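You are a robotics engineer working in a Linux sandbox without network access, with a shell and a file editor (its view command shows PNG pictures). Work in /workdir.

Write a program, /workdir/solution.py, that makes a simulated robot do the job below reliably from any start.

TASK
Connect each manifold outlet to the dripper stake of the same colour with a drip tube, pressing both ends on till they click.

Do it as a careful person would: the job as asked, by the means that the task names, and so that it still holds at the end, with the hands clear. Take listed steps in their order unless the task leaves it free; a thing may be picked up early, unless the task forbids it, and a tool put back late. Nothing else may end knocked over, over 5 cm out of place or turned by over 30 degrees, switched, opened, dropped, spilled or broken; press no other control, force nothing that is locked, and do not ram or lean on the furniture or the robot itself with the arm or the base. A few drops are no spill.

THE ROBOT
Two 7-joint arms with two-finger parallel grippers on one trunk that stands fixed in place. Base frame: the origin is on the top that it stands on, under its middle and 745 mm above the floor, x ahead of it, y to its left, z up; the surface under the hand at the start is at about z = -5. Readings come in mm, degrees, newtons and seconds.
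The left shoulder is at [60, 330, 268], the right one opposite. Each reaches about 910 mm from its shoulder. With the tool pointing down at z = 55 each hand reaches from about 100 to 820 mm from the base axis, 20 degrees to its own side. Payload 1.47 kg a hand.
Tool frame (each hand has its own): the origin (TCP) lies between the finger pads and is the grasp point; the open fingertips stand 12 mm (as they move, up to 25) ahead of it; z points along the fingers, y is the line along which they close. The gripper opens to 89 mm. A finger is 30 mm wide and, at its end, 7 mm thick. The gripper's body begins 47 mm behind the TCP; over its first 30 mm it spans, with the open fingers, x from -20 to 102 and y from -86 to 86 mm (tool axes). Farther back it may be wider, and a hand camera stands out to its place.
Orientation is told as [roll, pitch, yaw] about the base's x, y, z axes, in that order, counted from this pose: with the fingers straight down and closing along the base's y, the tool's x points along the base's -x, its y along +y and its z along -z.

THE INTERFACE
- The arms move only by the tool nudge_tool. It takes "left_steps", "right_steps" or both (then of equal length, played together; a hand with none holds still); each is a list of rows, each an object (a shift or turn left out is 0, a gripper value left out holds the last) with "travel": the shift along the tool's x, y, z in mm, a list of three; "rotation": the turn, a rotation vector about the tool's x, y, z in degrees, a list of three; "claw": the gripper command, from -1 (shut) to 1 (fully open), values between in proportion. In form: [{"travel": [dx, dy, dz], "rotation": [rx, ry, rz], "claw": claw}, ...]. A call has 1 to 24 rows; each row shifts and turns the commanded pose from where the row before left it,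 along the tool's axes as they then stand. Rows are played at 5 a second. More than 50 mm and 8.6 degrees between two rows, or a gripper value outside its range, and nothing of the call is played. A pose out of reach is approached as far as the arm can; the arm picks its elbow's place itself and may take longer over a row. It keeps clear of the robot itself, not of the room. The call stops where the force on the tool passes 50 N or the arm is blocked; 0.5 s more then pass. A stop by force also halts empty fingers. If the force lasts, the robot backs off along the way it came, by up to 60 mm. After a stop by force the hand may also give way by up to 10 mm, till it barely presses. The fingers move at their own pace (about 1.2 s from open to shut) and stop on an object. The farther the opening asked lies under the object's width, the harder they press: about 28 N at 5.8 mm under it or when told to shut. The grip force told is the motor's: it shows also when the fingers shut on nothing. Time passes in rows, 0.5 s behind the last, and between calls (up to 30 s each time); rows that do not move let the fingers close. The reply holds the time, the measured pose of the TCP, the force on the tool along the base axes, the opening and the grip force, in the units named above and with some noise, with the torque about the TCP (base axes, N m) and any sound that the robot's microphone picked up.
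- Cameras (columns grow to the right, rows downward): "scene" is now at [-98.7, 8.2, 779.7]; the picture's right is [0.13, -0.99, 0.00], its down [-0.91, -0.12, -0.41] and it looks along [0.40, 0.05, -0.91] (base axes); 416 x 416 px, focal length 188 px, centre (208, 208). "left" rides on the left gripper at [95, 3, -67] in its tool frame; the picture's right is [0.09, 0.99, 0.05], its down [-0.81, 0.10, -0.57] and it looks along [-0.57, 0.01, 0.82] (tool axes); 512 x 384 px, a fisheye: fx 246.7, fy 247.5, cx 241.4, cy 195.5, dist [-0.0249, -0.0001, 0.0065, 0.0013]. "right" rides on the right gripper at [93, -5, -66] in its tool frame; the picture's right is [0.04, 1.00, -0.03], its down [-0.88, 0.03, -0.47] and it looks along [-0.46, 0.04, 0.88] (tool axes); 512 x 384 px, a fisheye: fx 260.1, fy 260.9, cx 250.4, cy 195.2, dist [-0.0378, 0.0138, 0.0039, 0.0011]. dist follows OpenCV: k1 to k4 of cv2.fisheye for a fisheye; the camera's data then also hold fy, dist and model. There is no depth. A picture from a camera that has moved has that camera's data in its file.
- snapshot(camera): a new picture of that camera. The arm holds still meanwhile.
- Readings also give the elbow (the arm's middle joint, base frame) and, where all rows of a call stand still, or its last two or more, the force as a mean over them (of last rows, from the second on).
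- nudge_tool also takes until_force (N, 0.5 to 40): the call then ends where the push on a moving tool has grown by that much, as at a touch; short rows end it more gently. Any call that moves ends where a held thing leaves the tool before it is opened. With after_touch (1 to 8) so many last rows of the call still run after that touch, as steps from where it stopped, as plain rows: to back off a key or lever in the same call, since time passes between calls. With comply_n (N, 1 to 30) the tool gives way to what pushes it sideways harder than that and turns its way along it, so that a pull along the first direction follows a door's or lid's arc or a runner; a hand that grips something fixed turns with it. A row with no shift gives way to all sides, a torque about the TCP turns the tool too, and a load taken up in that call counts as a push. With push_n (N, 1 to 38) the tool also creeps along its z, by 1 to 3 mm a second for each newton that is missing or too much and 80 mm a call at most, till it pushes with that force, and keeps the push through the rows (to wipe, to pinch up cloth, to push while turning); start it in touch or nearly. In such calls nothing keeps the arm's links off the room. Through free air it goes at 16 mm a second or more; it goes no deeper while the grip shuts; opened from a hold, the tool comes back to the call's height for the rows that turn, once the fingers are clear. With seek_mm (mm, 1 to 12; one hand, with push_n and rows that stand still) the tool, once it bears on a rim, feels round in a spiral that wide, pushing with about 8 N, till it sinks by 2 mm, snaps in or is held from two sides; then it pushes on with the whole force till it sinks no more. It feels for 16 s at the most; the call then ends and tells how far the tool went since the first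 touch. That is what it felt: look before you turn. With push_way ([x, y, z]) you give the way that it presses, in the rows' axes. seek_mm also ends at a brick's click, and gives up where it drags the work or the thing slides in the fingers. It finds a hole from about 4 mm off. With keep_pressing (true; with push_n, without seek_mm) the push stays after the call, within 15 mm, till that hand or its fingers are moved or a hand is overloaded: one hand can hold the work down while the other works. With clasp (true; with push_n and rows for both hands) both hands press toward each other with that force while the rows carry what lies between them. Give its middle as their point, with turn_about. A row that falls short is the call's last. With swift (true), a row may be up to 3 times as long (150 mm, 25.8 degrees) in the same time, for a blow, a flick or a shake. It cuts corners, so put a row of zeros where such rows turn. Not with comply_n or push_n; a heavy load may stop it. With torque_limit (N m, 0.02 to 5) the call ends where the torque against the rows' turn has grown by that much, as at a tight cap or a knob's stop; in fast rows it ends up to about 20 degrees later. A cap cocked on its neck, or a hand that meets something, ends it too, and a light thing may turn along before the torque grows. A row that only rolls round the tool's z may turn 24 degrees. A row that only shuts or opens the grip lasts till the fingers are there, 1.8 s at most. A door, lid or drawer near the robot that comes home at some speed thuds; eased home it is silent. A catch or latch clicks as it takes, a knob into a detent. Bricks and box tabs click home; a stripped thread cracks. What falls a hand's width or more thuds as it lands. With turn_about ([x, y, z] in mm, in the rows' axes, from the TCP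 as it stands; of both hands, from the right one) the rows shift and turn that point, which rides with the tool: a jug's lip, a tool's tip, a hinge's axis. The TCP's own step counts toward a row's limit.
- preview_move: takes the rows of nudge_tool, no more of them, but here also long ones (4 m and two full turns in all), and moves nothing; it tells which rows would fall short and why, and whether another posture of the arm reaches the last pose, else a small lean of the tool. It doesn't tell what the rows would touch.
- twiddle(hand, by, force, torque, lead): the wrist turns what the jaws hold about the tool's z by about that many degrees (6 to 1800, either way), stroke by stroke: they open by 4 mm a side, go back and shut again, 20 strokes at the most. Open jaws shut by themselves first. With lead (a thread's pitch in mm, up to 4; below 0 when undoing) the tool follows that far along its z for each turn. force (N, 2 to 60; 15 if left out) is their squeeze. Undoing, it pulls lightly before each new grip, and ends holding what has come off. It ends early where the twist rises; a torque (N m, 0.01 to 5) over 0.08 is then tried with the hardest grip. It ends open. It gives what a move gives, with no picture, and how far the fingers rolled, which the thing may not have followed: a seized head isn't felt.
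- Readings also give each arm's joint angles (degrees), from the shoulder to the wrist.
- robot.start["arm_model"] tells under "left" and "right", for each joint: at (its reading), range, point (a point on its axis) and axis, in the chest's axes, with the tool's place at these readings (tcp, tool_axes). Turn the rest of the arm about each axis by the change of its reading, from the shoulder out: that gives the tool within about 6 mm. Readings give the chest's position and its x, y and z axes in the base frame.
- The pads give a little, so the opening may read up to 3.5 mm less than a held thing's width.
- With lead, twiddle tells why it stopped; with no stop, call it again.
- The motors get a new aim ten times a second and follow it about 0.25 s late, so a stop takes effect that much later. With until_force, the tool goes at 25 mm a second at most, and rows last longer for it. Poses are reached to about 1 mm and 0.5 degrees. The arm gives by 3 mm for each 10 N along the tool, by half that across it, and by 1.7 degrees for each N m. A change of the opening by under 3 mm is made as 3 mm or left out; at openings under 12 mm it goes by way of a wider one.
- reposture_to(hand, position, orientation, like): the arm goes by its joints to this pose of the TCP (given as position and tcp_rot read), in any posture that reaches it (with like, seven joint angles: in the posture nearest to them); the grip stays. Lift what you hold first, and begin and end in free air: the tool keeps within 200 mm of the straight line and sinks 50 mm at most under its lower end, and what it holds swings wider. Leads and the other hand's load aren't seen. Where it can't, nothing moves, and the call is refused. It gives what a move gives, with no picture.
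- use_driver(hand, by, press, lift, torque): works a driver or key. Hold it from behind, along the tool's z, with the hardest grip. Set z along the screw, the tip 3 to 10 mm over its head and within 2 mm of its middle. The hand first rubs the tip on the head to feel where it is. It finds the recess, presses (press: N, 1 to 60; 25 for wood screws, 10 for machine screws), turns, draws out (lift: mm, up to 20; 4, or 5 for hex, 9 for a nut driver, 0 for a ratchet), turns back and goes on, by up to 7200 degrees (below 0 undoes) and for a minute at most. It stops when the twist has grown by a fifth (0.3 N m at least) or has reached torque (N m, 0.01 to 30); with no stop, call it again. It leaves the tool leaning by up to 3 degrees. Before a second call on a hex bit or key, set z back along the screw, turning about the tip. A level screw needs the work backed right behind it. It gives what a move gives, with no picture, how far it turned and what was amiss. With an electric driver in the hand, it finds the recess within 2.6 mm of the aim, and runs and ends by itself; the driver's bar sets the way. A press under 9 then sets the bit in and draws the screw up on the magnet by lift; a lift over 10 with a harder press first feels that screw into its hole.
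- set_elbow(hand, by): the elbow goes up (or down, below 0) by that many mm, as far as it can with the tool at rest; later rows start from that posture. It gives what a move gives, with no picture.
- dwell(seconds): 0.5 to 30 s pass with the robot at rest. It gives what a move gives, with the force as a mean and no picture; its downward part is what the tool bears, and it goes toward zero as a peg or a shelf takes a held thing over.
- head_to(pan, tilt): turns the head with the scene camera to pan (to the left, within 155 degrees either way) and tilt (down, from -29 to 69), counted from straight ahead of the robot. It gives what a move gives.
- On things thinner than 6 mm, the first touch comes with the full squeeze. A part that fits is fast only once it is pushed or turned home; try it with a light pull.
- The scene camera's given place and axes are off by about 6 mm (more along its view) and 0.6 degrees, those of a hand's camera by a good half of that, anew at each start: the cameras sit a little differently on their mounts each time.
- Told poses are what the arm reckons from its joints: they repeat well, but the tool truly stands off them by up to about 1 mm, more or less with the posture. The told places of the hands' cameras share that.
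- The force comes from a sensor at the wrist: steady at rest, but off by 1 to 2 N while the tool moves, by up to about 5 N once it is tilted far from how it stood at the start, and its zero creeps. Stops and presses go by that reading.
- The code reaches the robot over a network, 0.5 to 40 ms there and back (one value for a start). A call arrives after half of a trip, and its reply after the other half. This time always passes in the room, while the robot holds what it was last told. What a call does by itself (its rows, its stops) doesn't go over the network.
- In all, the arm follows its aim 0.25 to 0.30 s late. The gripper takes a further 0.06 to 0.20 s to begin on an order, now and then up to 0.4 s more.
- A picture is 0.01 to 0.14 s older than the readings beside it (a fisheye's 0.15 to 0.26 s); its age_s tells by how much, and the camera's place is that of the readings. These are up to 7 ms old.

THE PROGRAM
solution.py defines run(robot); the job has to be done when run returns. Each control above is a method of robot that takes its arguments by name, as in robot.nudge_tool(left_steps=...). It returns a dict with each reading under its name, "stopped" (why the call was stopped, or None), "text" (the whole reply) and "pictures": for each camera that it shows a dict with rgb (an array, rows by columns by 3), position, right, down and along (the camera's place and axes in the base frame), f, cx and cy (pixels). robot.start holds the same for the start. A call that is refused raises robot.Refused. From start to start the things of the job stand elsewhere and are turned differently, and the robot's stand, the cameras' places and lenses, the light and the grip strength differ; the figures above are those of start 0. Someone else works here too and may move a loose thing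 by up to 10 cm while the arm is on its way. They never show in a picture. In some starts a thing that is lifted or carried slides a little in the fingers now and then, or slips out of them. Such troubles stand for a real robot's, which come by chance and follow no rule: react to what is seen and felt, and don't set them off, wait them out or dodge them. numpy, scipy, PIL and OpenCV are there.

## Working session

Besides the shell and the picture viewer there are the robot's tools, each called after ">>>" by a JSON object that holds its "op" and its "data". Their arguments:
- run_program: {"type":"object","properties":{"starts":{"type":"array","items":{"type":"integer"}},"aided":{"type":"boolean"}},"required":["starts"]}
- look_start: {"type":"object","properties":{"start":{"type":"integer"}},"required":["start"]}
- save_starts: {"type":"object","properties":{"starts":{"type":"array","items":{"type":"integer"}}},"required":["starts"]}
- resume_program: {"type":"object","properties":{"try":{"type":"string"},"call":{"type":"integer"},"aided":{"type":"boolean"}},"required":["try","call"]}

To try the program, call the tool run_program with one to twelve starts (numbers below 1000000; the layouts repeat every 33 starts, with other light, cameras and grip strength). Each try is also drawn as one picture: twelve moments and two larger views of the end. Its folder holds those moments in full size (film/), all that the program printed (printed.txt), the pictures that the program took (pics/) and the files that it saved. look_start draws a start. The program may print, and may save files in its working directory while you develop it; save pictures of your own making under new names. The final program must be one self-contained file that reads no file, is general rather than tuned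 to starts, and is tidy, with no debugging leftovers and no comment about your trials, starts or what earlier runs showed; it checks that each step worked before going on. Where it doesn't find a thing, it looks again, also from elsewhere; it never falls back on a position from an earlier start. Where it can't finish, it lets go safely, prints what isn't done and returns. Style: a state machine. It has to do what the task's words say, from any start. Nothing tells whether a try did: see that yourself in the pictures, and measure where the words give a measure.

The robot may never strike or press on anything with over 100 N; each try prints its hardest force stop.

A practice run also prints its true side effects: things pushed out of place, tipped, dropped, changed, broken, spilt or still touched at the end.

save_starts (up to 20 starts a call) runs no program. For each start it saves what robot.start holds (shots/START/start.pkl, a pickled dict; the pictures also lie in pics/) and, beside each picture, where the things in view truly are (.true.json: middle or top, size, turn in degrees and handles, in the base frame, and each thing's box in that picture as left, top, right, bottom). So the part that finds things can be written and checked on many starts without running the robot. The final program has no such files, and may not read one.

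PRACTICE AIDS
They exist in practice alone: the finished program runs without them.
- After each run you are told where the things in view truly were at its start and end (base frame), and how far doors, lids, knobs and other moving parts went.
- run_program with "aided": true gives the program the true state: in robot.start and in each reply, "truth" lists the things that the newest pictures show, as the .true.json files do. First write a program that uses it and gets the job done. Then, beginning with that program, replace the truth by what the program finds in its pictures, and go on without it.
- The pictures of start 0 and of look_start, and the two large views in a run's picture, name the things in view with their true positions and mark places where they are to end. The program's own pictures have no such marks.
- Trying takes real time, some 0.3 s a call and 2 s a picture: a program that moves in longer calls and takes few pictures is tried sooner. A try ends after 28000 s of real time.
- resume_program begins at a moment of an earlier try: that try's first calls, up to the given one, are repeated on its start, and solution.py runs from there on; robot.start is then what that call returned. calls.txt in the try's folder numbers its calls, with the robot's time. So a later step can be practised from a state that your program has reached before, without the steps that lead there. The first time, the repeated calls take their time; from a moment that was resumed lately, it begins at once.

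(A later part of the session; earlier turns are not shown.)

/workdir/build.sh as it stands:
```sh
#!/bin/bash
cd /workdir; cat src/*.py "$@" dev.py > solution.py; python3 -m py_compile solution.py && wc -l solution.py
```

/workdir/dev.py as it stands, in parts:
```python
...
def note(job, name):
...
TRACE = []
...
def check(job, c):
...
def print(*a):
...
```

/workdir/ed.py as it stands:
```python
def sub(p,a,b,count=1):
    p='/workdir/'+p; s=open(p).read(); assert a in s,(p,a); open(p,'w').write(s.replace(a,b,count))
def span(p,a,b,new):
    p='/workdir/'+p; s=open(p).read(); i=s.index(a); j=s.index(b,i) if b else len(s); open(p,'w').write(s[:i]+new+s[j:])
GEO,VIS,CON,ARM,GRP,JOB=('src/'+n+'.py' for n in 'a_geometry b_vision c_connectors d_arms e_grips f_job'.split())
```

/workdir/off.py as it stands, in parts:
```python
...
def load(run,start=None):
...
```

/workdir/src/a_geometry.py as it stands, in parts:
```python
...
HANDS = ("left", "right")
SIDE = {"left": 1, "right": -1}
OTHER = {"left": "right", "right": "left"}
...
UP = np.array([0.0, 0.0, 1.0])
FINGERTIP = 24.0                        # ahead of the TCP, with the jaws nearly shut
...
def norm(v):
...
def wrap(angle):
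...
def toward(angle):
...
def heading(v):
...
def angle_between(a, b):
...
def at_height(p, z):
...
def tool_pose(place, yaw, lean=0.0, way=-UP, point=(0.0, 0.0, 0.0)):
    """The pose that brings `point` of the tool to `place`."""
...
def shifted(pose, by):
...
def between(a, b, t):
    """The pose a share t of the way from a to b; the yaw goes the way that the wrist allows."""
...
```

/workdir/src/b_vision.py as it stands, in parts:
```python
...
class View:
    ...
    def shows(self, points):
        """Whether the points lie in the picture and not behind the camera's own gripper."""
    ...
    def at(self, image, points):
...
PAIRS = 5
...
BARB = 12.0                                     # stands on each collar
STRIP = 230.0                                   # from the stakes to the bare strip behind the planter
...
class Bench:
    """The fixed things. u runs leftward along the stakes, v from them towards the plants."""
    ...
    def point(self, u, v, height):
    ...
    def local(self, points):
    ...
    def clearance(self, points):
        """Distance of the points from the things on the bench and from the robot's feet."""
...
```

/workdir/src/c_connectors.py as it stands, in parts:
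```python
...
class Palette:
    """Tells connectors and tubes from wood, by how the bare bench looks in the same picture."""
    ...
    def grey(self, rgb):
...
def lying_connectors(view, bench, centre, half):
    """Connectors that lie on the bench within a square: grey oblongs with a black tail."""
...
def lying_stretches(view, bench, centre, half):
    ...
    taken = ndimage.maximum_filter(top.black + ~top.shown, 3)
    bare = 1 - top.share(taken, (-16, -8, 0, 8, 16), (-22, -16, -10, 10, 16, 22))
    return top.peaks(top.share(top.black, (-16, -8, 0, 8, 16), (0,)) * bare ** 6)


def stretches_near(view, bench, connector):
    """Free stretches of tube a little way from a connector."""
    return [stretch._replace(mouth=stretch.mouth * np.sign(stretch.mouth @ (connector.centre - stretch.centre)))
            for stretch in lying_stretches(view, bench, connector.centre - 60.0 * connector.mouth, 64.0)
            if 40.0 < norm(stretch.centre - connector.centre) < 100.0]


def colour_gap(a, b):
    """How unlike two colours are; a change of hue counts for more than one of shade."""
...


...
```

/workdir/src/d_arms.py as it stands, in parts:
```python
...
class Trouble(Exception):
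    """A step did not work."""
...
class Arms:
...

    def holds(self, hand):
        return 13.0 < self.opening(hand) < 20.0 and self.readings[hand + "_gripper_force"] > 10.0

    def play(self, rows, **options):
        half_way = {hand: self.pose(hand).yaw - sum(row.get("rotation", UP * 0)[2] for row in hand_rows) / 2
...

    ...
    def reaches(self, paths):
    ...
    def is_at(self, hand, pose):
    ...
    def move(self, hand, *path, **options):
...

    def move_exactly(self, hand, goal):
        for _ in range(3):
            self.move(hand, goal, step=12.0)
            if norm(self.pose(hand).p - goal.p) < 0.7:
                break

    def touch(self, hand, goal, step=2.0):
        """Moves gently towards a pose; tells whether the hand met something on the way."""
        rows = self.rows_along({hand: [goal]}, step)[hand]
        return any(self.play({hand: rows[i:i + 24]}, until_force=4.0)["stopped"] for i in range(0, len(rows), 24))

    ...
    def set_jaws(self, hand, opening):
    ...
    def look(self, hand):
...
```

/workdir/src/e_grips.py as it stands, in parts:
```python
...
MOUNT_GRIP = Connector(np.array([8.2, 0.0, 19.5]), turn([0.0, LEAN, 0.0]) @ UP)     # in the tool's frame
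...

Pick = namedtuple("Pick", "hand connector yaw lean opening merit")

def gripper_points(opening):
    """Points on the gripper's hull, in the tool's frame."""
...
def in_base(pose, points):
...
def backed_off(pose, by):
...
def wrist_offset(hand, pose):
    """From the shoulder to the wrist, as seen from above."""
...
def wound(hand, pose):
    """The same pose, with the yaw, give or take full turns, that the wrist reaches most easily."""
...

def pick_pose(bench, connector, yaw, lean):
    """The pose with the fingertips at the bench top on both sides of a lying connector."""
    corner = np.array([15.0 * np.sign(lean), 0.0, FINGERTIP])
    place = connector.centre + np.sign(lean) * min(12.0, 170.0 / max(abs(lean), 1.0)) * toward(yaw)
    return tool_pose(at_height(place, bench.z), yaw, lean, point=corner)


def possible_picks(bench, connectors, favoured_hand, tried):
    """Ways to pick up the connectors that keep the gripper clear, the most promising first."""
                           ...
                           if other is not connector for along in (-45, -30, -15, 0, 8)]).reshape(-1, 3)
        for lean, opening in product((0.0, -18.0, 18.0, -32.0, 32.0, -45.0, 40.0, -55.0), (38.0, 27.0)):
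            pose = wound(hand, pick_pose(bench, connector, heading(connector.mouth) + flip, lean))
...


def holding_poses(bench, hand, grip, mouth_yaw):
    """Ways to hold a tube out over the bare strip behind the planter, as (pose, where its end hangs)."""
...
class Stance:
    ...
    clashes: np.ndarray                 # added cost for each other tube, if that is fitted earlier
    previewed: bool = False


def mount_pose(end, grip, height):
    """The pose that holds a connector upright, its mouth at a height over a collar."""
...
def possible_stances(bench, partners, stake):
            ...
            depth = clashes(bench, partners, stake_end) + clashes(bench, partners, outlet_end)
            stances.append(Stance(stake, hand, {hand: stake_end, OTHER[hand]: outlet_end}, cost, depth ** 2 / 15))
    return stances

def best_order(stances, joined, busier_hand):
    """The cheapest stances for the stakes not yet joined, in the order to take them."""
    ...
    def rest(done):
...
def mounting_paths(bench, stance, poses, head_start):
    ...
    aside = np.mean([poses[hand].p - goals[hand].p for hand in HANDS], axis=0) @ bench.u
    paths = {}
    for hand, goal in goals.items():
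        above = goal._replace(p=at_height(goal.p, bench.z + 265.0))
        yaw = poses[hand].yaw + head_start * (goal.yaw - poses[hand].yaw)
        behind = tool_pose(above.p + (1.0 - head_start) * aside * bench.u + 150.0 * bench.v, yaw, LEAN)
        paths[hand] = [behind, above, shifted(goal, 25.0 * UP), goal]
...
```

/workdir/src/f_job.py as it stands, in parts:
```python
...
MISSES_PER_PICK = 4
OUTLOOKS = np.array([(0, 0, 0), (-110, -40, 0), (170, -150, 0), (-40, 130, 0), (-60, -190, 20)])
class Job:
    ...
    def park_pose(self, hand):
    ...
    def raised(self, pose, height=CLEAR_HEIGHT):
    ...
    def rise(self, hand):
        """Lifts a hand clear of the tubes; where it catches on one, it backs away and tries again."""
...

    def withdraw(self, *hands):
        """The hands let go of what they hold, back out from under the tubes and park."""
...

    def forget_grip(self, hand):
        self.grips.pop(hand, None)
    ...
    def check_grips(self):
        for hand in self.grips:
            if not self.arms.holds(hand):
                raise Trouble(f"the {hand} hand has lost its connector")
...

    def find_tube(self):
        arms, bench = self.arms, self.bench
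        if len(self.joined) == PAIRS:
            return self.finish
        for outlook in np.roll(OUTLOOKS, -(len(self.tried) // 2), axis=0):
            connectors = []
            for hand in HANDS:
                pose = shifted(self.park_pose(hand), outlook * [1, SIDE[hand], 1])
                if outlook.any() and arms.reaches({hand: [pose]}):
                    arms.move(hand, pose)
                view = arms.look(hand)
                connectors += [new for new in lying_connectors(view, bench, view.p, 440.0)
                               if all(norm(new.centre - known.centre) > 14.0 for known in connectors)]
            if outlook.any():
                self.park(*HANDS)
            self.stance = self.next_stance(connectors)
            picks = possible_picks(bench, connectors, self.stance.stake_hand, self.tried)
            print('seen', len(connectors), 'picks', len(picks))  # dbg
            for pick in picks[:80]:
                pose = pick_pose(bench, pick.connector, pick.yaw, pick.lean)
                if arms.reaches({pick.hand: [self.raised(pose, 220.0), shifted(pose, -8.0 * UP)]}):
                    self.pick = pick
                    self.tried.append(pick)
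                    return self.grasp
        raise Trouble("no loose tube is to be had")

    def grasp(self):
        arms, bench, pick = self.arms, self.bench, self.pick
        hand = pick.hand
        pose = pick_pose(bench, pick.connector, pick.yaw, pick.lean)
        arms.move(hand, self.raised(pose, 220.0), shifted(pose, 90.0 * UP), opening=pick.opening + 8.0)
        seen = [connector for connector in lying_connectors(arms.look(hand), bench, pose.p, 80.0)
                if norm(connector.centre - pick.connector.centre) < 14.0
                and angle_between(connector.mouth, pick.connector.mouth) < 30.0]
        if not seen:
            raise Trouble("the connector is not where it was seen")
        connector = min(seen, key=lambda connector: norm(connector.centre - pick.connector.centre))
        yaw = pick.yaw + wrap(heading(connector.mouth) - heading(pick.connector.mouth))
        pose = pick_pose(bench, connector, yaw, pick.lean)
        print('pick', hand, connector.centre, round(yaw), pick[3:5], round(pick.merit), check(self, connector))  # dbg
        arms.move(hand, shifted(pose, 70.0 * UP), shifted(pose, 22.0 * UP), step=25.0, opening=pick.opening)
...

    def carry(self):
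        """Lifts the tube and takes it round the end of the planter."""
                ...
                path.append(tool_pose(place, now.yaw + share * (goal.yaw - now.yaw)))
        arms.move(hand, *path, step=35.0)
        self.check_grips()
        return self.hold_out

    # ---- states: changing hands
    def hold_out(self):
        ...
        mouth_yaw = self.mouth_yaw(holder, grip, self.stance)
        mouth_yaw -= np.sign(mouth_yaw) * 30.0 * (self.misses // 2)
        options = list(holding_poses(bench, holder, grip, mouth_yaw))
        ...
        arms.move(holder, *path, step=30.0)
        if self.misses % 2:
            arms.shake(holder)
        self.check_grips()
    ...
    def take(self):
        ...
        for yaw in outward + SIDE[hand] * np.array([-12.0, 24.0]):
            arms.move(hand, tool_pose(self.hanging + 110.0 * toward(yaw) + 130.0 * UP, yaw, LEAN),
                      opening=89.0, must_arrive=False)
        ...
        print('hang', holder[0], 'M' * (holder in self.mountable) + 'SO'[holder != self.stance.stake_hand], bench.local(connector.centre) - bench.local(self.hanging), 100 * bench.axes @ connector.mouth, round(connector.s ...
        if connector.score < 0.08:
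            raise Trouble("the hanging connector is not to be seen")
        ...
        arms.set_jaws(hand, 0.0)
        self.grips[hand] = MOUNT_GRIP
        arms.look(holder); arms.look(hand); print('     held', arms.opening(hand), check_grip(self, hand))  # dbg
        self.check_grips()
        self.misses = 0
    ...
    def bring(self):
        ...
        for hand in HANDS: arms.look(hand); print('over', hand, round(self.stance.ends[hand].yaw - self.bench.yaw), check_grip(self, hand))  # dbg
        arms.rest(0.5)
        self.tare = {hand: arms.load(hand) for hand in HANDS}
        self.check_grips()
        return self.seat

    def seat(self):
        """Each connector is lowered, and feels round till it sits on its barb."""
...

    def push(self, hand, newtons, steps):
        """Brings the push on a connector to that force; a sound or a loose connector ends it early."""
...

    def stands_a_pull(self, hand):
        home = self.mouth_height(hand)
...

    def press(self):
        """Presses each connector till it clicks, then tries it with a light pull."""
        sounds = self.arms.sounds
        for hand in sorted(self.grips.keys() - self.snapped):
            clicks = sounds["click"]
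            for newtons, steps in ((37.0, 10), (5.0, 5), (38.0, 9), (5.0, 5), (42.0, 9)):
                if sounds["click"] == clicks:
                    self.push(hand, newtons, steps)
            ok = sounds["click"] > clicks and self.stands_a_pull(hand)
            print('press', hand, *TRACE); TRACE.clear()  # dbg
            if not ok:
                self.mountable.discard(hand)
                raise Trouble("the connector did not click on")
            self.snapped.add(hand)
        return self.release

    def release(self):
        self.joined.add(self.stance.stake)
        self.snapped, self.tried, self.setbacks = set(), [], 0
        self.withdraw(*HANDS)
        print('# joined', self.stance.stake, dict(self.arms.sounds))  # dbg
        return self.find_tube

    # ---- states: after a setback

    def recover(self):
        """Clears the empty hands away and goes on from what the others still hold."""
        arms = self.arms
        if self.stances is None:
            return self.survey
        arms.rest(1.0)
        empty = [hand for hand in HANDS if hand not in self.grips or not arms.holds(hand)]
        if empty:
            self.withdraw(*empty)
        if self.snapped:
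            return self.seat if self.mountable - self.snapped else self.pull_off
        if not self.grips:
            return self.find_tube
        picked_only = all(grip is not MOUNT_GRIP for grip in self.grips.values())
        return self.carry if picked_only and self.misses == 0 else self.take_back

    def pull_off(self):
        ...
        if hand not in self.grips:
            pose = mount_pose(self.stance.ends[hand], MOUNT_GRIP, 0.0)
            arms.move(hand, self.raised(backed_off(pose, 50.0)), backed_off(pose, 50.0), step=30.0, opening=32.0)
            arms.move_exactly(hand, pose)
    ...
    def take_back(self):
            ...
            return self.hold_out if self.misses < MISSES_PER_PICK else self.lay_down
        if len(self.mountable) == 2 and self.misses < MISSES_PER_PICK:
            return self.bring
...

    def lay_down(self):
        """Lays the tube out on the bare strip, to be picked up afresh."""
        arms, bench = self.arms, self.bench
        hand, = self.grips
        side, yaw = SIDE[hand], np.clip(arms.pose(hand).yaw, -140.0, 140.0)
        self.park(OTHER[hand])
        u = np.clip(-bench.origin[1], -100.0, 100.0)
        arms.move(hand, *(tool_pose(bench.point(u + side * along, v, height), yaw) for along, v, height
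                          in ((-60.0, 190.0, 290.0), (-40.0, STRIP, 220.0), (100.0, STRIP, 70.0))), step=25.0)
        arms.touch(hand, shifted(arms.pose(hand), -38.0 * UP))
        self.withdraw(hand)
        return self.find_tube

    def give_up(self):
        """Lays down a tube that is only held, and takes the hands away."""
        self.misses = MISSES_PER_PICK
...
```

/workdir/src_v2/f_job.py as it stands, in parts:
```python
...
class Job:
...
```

View /workdir/v/a.png

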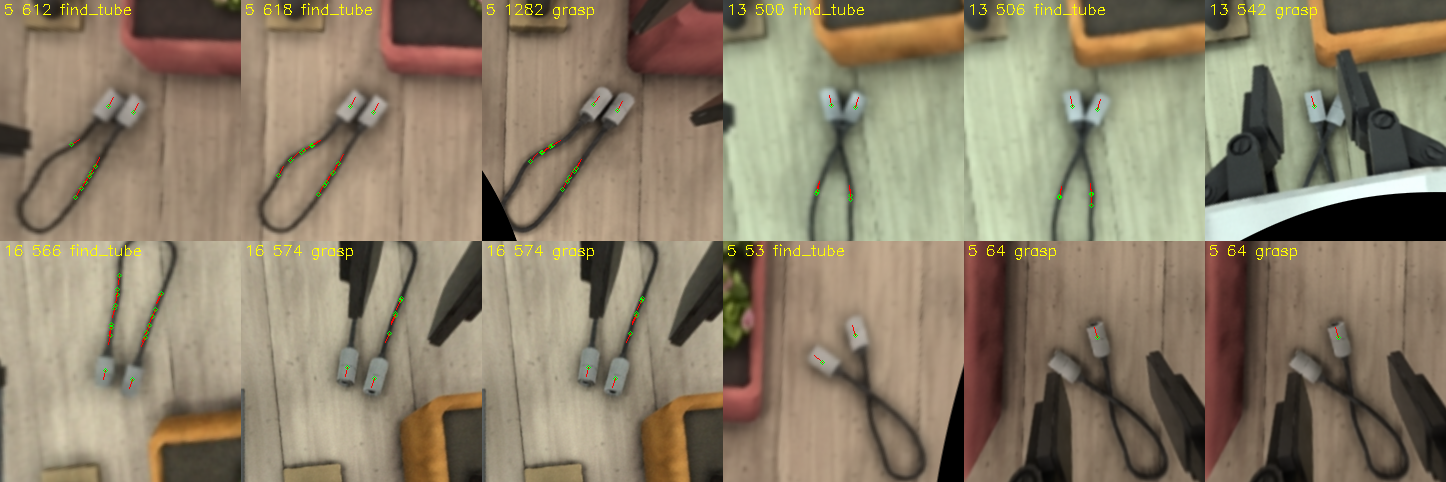

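```bash
cd /workdir && python3 - <<'E'
exec(open('ed.py').read())
sub(CON,"(-22, -16, -10, 10, 16, 22))","(-18, -14, -10, 10, 14, 18))")
sub(CON,"connector.centre - 60.0 * connector.mouth, 64.0)","connector.centre - 70.0 * connector.mouth, 76.0)")
sub(CON,"connector.centre) < 100.0]","connector.centre) < 115.0]")
sub(CON,"def colour_gap",'''def looks_fitted(view, bench, top):
    """Whether there is a connector's grey over a collar."""
    points = top + np.outer((14.0, 19.0, 24.0, 29.0), UP)
    return np.mean(Palette(view, bench).grey(view.at(view.rgb, points)) * view.shows(points)) > 0.4


def colour_gap''')
span(ARM,"    def holds","    def play",'''    def holds(self, hand, grip):
        return abs(self.opening(hand) - 2.0 * grip.radius) < 3.4 and self.readings[hand + "_gripper_force"] > 10.0

''')
span(ARM,"    def move_exactly","    def touch",'''    def move_exactly(self, hand, goal):
        before = self.load(hand)[0]
        for _ in range(3):
            self.move(hand, goal, step=12.0)
            if norm(self.pose(hand).p - goal.p) < 0.7:
                break
            if norm(self.load(hand)[0]) > norm(before) + 6.0:
                raise Trouble(f"the {hand} hand has met something")

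''')
span(GRP,"def possible_picks","def holding_poses",'''def finger_room(pose, opening, others):
    """How far the fingers stay from other connectors and the tubes' ends."""
    fingers = np.array(list(product(np.linspace(-15, 15, 5), np.outer((-1, 1), opening / 2 + np.array([0, 7.5])).flat,
                                    np.linspace(0.0, FINGERTIP, 4))))
    along = np.arange(-45.0, 11.0, 5.0)
    gaps = [norm(in_base(pose, fingers)[:, None] - other.centre - np.outer(along, other.mouth))
            - np.where(along < -16.0, TUBE_RADIUS, BODY_RADIUS) for other in others]
    return np.min(gaps, initial=np.inf)


def possible_picks(bench, targets, favoured_hand, tried):
    """Ways to pick up a tube that keep the gripper clear, the most promising first."""
    picks = []
    for target, hand, flip in product(targets, HANDS, (0.0, 180.0)):
        others = [other for other in targets if other is not target and other.radius == BODY_RADIUS
                  and norm(other.centre - target.centre) < 120.0]
        worth = 20.0 * target.score - 5.0 * (flip != 0.0) - 18.0 * (hand != favoured_hand)
        worth -= 40.0 * (SIDE[hand] * bench.local(target.centre)[0] < -100.0)
        ways = product((0.0, -18.0, 18.0, -32.0, 32.0, -45.0, 40.0, -55.0), (38.0, 30.0, 25.0))
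        if target.radius == TUBE_RADIUS:
            worth -= 25.0 + 0.15 * min((norm(other.centre - target.centre) for other in others), default=120.0)
            ways = product((0.0, -18.0, 18.0), (20.0,))
        for lean, opening in ways:
            pose = wound(hand, pick_pose(bench, target, heading(target.mouth) + flip, lean))
            wrist = wrist_offset(hand, pose)
            winding = abs(pose.yaw - heading(wrist))
            room = min(bench.clearance(in_base(pose, gripper_points(opening))).min(),
                       finger_room(pose, opening, others))
            merit = worth + min(room, 16.0) + 0.4 * opening - 0.008 * lean ** 2 - 0.2 * max(0.0, winding - 110.0)
            merit -= 0.4 * max(0.0, 220.0 - norm(wrist)) + 0.1 * max(0.0, norm(wrist) - 520.0)
            merit -= sum(10.0 + 15.0 * (old.hand == hand and abs(old.yaw - pose.yaw) < 30.0 and old.lean == lean)
                         for old in tried if norm(old.target.centre - target.centre) < 14.0)
            if room > 2.0 and winding < 172.0 and 130.0 < norm(wrist) < 780.0:
                picks.append(Pick(hand, target, pose.yaw, lean, opening, merit))
    return sorted(picks, key=lambda pick: -pick.merit)


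''')
sub(GRP,'"hand connector yaw lean opening merit"','"hand target yaw lean opening merit"')
sub(GRP,"-45.0, 40.0, -55.0)","-45.0, -55.0)")
sub(GRP,'''def pick_pose(bench, connector, yaw, lean):
    """The pose with the fingertips at the bench top on both sides of a lying connector."""''','''def pick_pose(bench, target, yaw, lean):
    """The pose with the fingertips at the bench top on both sides of a lying connector or stretch."""''')
sub(GRP,"    place = connector.centre + np.sign(lean)","    place = target.centre + np.sign(lean)")
sub(GRP,"    previewed: bool = False\n","    crowded: bool                       # the hands would touch, so that they have to take turns\n    previewed: bool = False\n")
span(GRP,"            stances.append(Stance(","def best_order",'''            grippers = [in_base(mount_pose(end, MOUNT_GRIP, 0.0), np.outer(np.arange(-20.0, -250.0, -20.0), UP))
                        for end in (stake_end, outlet_end)]
            crowded = norm(grippers[0][:, None] - grippers[1]).min() < 118.0
            stances.append(Stance(stake, hand, {hand: stake_end, OTHER[hand]: outlet_end},
                                  cost + 40.0 * crowded, depth ** 2 / 15.0, crowded))
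    return stances


''')
sub(GRP,"""    paths = {}
    for hand, goal in goals.items():
""","""    paths = {}
    for hand, goal in goals.items():
        if stance.crowded and hand == stance.stake_hand:
            goal = shifted(goal, 45.0 * bench.v + 45.0 * UP + 30.0 * SIDE[hand] * bench.u)
""")
# job
sub(JOB,"""        for hand in self.grips:
            if not self.arms.holds(hand):""","""        for hand, grip in self.grips.items():
            if not self.arms.holds(hand, grip):""")
sub(JOB,"not arms.holds(hand)]","not arms.holds(hand, self.grips[hand])]")
span(JOB,"    def withdraw","    def forget_grip",'''    def back_out(self, hand):
        """A hand lets go of what it holds, backs out from under the tubes and rises."""
        arms = self.arms
        arms.set_jaws(hand, np.clip(arms.opening(hand), 32.0, 89.0))
        self.forget_grip(hand)
        now = arms.pose(hand)
        way = [backed_off(now, 45.0)]
        for by, straighter in product((160.0, 120.0, 80.0), (0.0, 0.4, 0.8)):
            far = backed_off(now, by)
            far = between(far, tool_pose(far.p, far.yaw), straighter)
            if arms.reaches({hand: way + [far]}):
                way.append(far)
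                break
        print('back', hand, round(norm(way[-1].p - now.p)), round(angle_between(way[-1].R[:, 2], -UP)))  # dbg
        if now.p[2] < self.bench.z + 290.0:
            arms.move(hand, *way, step=20.0, must_arrive=False)
            self.rise(hand)

    def withdraw(self, *hands):
        for hand in sorted(hands, key=lambda hand: -self.arms.pose(hand).p[0]):
            self.back_out(hand)
        self.park(*hands)

    def grip_at_port(self, hand):
        """A hand goes to its port and shuts; tells whether it holds a connector there."""
        arms = self.arms
        pose = mount_pose(self.stance.ends[hand], MOUNT_GRIP, 0.0)
        near = backed_off(pose, 60.0)
        arms.move(hand, self.raised(tool_pose(near.p + 60.0 * self.bench.v, pose.yaw)), self.raised(near, 265.0), near,
                  step=30.0, opening=32.0)
        arms.move_exactly(hand, pose)
        self.tare[hand] = arms.load(hand)
        arms.set_jaws(hand, 0.0)
        return arms.holds(hand, MOUNT_GRIP)

''')
span(JOB,"    def find_tube","    def carry",'''    def find_tube(self):
        """Looks for the loose tubes, from elsewhere if need be, and chooses how to pick one up."""
        arms, bench = self.arms, self.bench
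        for outlook in np.roll(OUTLOOKS, -(len(self.tried) // 2), axis=0):
            connectors, stretches = [], []
            for hand in HANDS:
                pose = shifted(self.park_pose(hand), outlook * [1, SIDE[hand], 1])
                if outlook.any() and arms.reaches({hand: [pose]}):
                    arms.move(hand, pose)
                view = arms.look(hand)
                for connector in lying_connectors(view, bench, view.p, 440.0):
                    if all(norm(connector.centre - known.centre) > 14.0 for known in connectors):
                        connectors.append(connector)
                        stretches += stretches_near(view, bench, connector)
            if outlook.any():
                self.park(*HANDS)
            self.stance = self.next_stance(connectors)
            picks = possible_picks(bench, connectors + stretches, self.stance.stake_hand, self.tried)
            print('seen', len(connectors), len(stretches), 'picks', len(picks))  # dbg
            for pick in picks[:100]:
                pose = pick_pose(bench, pick.target, pick.yaw, pick.lean)
                if arms.reaches({pick.hand: [self.raised(pose, 240.0), shifted(pose, -8.0 * UP)]}):
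                    self.pick = pick
                    self.tried.append(pick)
                    return self.grasp
        raise Trouble("no loose tube is to be had")

    def grasp(self):
        """Looks again from close by, feels for the bench top and shuts the jaws."""
        arms, bench = self.arms, self.bench
        hand, target, yaw, lean, opening, _ = self.pick
        pose = pick_pose(bench, target, yaw, lean)
        arms.move(hand, self.raised(pose, 240.0), shifted(pose, 90.0 * UP), opening=opening + 8.0)
        search = lying_connectors if target.radius == BODY_RADIUS else lying_stretches
        seen = search(arms.look(hand), bench, pose.p, 80.0)
        seen += [thing._replace(mouth=-thing.mouth) for thing in seen if thing.radius == TUBE_RADIUS]
        seen = [thing for thing in seen
                if norm(thing.centre - target.centre) < 14.0 and angle_between(thing.mouth, target.mouth) < 30.0]
        if not seen:
            raise Trouble("the tube is not where it was seen")
        thing = min(seen, key=lambda thing: norm(thing.centre - target.centre))
        pose = pick_pose(bench, thing, yaw + wrap(heading(thing.mouth) - heading(target.mouth)), lean)
        print('pick', hand, thing.centre, thing.radius, round(yaw), lean, opening, round(self.pick.merit), check(self, thing))  # dbg
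        arms.move(hand, shifted(pose, 70.0 * UP), shifted(pose, 22.0 * UP), step=25.0, opening=opening)
        arms.touch(hand, shifted(pose, -6.0 * UP), step=1.5)
        touched = arms.pose(hand)
        if touched.p[2] > pose.p[2] + 8.0:
            raise Trouble("the fingers met something above the bench")
        arms.move(hand, shifted(touched, 0.3 * thing.radius * UP))
        arms.set_jaws(hand, 0.0)
        print('  touch', round(touched.p[2] - pose.p[2], 1), 'opening', arms.opening(hand))  # dbg
        if not arms.holds(hand, thing):
            raise Trouble("the jaws missed the tube")
        now = arms.pose(hand)
        self.grips = {hand: thing._replace(centre=(thing.centre - now.p) @ now.R, mouth=thing.mouth @ now.R)}
        self.misses = 0 if thing.radius == BODY_RADIUS else MISSES_PER_PICK
        return self.carry

''')
sub(JOB,"""        arms.move(hand, *path, step=35.0)
        self.check_grips()
        return self.hold_out
""","""        arms.move(hand, *path, step=35.0)
        self.check_grips()
        return self.hold_out if self.misses < MISSES_PER_PICK else self.lay_down
""")
sub(JOB,"mouth_yaw -= np.sign(mouth_yaw) * 30.0 * (self.misses // 2)","mouth_yaw -= np.sign(mouth_yaw) * (35.0 if abs(mouth_yaw) < 120.0 else 12.0) * (self.setbacks % 3)")
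sub(JOB,"        if self.misses % 2:\n","        if self.misses:\n")
sub(JOB,"self.hanging + 110.0 * toward(yaw)","self.hanging + 118.0 * toward(yaw)")
sub(JOB,"connector.score < 0.08","connector.score < 0.09")
span(JOB,"    def seat(self)","    def push(self",'''    def fitting_hand(self):
        """The outlet's end is fitted first."""
        hand = self.stance.stake_hand
        return hand if self.snapped else OTHER[hand]

    def seat(self):
        """A connector is lowered, and feels round till it sits on its barb."""
        arms, hand = self.arms, self.fitting_hand()
        above = mount_pose(self.stance.ends[hand], self.grips[hand], BARB + 6.0)
        if not arms.is_at(hand, above):
            arms.move(hand, self.raised(above, arms.pose(hand).p[2] - self.bench.z), above, step=15.0)
        arms.sounds["click"] = 0
        for back, aside in ((-0.7, 0.0), (-4.0, 0.0), (2.5, 0.0), (-1.0, 3.0), (-1.0, -3.0)):
            start = shifted(above, back * toward(above.yaw) + aside * above.R[:, 1])
            arms.move_exactly(hand, start)
            self.tare[hand] = arms.load(hand)
            arms.touch(hand, shifted(start, -(BARB + 6.0) * UP))
            h0, t0 = self.mouth_height(hand), arms.readings['time']  # dbg
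            if self.mouth_height(hand) > BARB - 4.5:
                arms.play({hand: [{}, {}]}, push_n=10.0, seek_mm=3.0, push_way=(-UP @ start.R).tolist())
            self.check_grips()
            now = arms.pose(hand)
            print('seat', hand, round(h0, 1), round(self.mouth_height(hand), 1), np.array([toward(now.yaw), now.R[:, 1]]) @ (now.p - above.p), round(arms.readings['time'] - t0), arms.readings.get('heard') or '')  # dbg
            if arms.sounds["click"] or self.mouth_height(hand) < BARB - 3.0 and norm((now.p - start.p)[:2]) < 5.5:
                return self.press
            arms.move(hand, now._replace(p=at_height(now.p, above.p[2])), step=4.0)
        self.mountable.discard(hand)
        raise Trouble("the connector did not find its barb")

''')
span(JOB,"    def stands_a_pull","    # ---- states: after a setback",'''    def press(self):
        """Presses the connector till it clicks, then tries it with a light pull."""
        hand, sounds = self.fitting_hand(), self.arms.sounds
        for newtons, steps in ((37.0, 10), (5.0, 5), (38.0, 9), (5.0, 5), (42.0, 9)):
            if not sounds["click"]:
                self.push(hand, newtons, steps)
        home = self.mouth_height(hand)
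        TRACE.append('snap' * sounds['click'])  # dbg
        self.push(hand, -3.0, 7)
        print('press', hand, *TRACE); TRACE.clear()  # dbg
        if not sounds["click"] or self.mouth_height(hand) > home + 2.5:
            self.mountable.discard(hand)
            raise Trouble("the connector did not click on")
        self.snapped.add(hand)
        if len(self.snapped) == 2:
            return self.release
        if self.stance.crowded:
            self.back_out(hand)
        return self.seat

    def release(self):
        self.withdraw(*HANDS)
        return self.inspect

    def inspect(self):
        """Looks whether both ends have stayed on; where it is in doubt, a hand feels for the connector."""
        views = [self.arms.look(hand) for hand in HANDS]
        for hand, end in self.stance.ends.items():
            if not any(looks_fitted(view, self.bench, end.top) for view in views):
                print('# doubt', hand)  # dbg
                if not self.grip_at_port(hand):
                    self.snapped.discard(hand)
                    raise Trouble("a connector has come off again")
                self.withdraw(hand)
        self.joined.add(self.stance.stake)
        self.snapped, self.tried, self.setbacks = set(), [], 0
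        print('joined', self.stance.stake, dict(self.arms.sounds))  # dbg
        return self.find_tube if len(self.joined) < PAIRS else self.finish

''')
sub(JOB,"""        if self.snapped:
            return self.seat if""","""        if len(self.snapped) == 2:
            return self.release
        if self.snapped:
            return self.seat if""")
span(JOB,"""            pose = mount_pose(self.stance.ends[hand], MOUNT_GRIP, 0.0)
            arms.move(hand, self.raised(backed_off(pose, 50.0))""","            self.grips[hand] = MOUNT_GRIP\n            self.mountable.add(hand)\n        for pull",'''            if not self.grip_at_port(hand):
                self.snapped.clear()
                raise Trouble("the fitted connector is gone")
''')
sub(JOB,"""        if len(self.mountable) == 2 and self.misses""","""        self.stance.cost += 20.0
        if len(self.mountable) == 2 and self.misses""")
span(JOB,"    def lay_down","    def give_up",'''    def lay_down(self):
        """Lays the tube out on the bare strip with its ends apart, to be picked up afresh."""
        arms, bench = self.arms, self.bench
        (hand, grip), = self.grips.items()
        self.park(OTHER[hand])
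        pose, _ = list(holding_poses(bench, hand, grip, bench.yaw + SIDE[hand] * 90.0))[-1]
        middle = np.clip(-bench.origin[1], -100.0, 100.0)
        path = [pose._replace(p=bench.point(middle + SIDE[hand] * along, v, height))
                for along, v, height in ((0.0, 170.0, 310.0), (10.0, STRIP, 230.0), (150.0, STRIP, 70.0))]
        arms.move(hand, *path, step=25.0)
        arms.touch(hand, shifted(path[-1], -42.0 * UP))
        self.withdraw(hand)
        return self.find_tube

''')
sub(JOB,"""        arms.rest(0.5)
        self.tare = {hand: arms.load(hand) for hand in HANDS}
""","")
E
./build.sh; python3 - <<'E'
exec(open('/workdir/off.py').read())
import time
for st,lo in ((5,0),(5,610),(13,498),(16,554),(2,420),(2,552)):
    A,V=load(25,st); B=Bench(V[-1].note['tops']); t=time.time(); C=[];S=[]
    for v in [v for v in V if v.call>lo-1 and v.note['state']=='find_tube'][:2]:
        for c in lying_connectors(v,B,v.p,440.):
            if all(norm(c.centre-k.centre)>14 for k in C): C.append(c); S+=stretches_near(v,B,c)
    P=possible_picks(B,C+S,'left',[]); seen=[]
    for p in P:
        if all(p.target is not q.target for q in seen): seen.append(p)
    print(st,len(C),len(S),len(P),round(time.time()-t,1),*(f'{p.hand[0]}{p.target.centre[:2].astype(int)}r{p.target.radius:.0f} l{p.lean:.0f} o{p.opening:.0f} m{p.merit:.0f};' for p in seen[:9]))
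def _bench(x, y, yaw, z=-5.0):
    o = np.array([x, y, z]); U, Vv = toward(yaw + 90.0), toward(yaw)
    return Bench(np.array([o + u * U - 117 * Vv + 56 * UP for u in np.linspace(98, -98, 5)] + [o + u * U + 97 * UP for u in np.linspace(148, -148, 5)]))
B=_bench(333,-257,0)
print([f'{s.stake}{s.stake_hand[0]}'+''.join(f'{e.yaw:+.0f}' for e in s.ends.values()) for i in range(5) for s in possible_stances(B,np.array([2,0,1,4,3]),i) if s.crowded])
E
```

```text
1522 solution.py
5 9 49 710 0.8 l[568  94]r8 l-18 o38 m34; r[ 290 -313]r8 l0 o38 m28; l[535 121]r8 l0 o25 m27; r[ 332 -353]r8 l0 o38 m26; r[ 244 -301]r8 l-18 o30 m19; l[120 248]r8 l-45 o38 m12; l[245 225]r3 l18 o20 m7; l[245 225]r3 l18 o20 m6; l[237 215]r3 l18 o20 m4;
5 3 9 102 0.3 l[276 286]r3 l0 o20 m5; l[276 285]r3 l0 o20 m5; l[268 297]r3 l0 o20 m1; l[265 301]r3 l0 o20 m-0; l[255 315]r3 l18 o20 m-2; l[282 276]r3 l0 o20 m-4; l[282 275]r3 l0 o20 m-5; l[262 249]r3 l0 o20 m-9; l[262 248]r3 l0 o20 m-9;
13 4 10 68 0.4 l[369 436]r3 l0 o20 m6; l[335 433]r3 l0 o20 m5; l[369 437]r3 l0 o20 m5; l[336 430]r3 l0 o20 m4; l[333 441]r3 l0 o20 m4; l[369 449]r3 l0 o20 m3; l[369 449]r3 l0 o20 m3; l[332 448]r3 l0 o20 m3; l[161 114]r3 l-18 o20 m-11;
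16 1 0 0 0.2
2 3 25 186 0.4 l[178 280]r8 l32 o38 m32; l[142 372]r8 l32 o38 m29; l[239 338]r3 l18 o20 m-2; l[232 335]r3 l18 o20 m-3; l[234 397]r3 l18 o20 m-3; l[216 392]r3 l18 o20 m-4; l[253 345]r3 l18 o20 m-4; l[260 348]r3 l18 o20 m-5; l[247 398]r3 l18 o20 m-5;
2 0 0 0 0.2
['1l+108+100', '1l+108+85', '1l+108+70', '1l+102+85', '1l+102+70', '2l+108+100', '2l+108+85', '2l+108+70', '2l+102+85', '2l+102+70', '3r-108-100', '3r-108-85', '3r-108-70', '3r-102-85', '3r-102-70', '4l+108-100', '4l+108-85', '4l+108-70', '4l+102-85', '4l+102-70', '4r-108-85', '4r-108-70', '4r-102-85', '4r-102-70', '4r-88-85', '4r-88-70', '4r-68-70']
```

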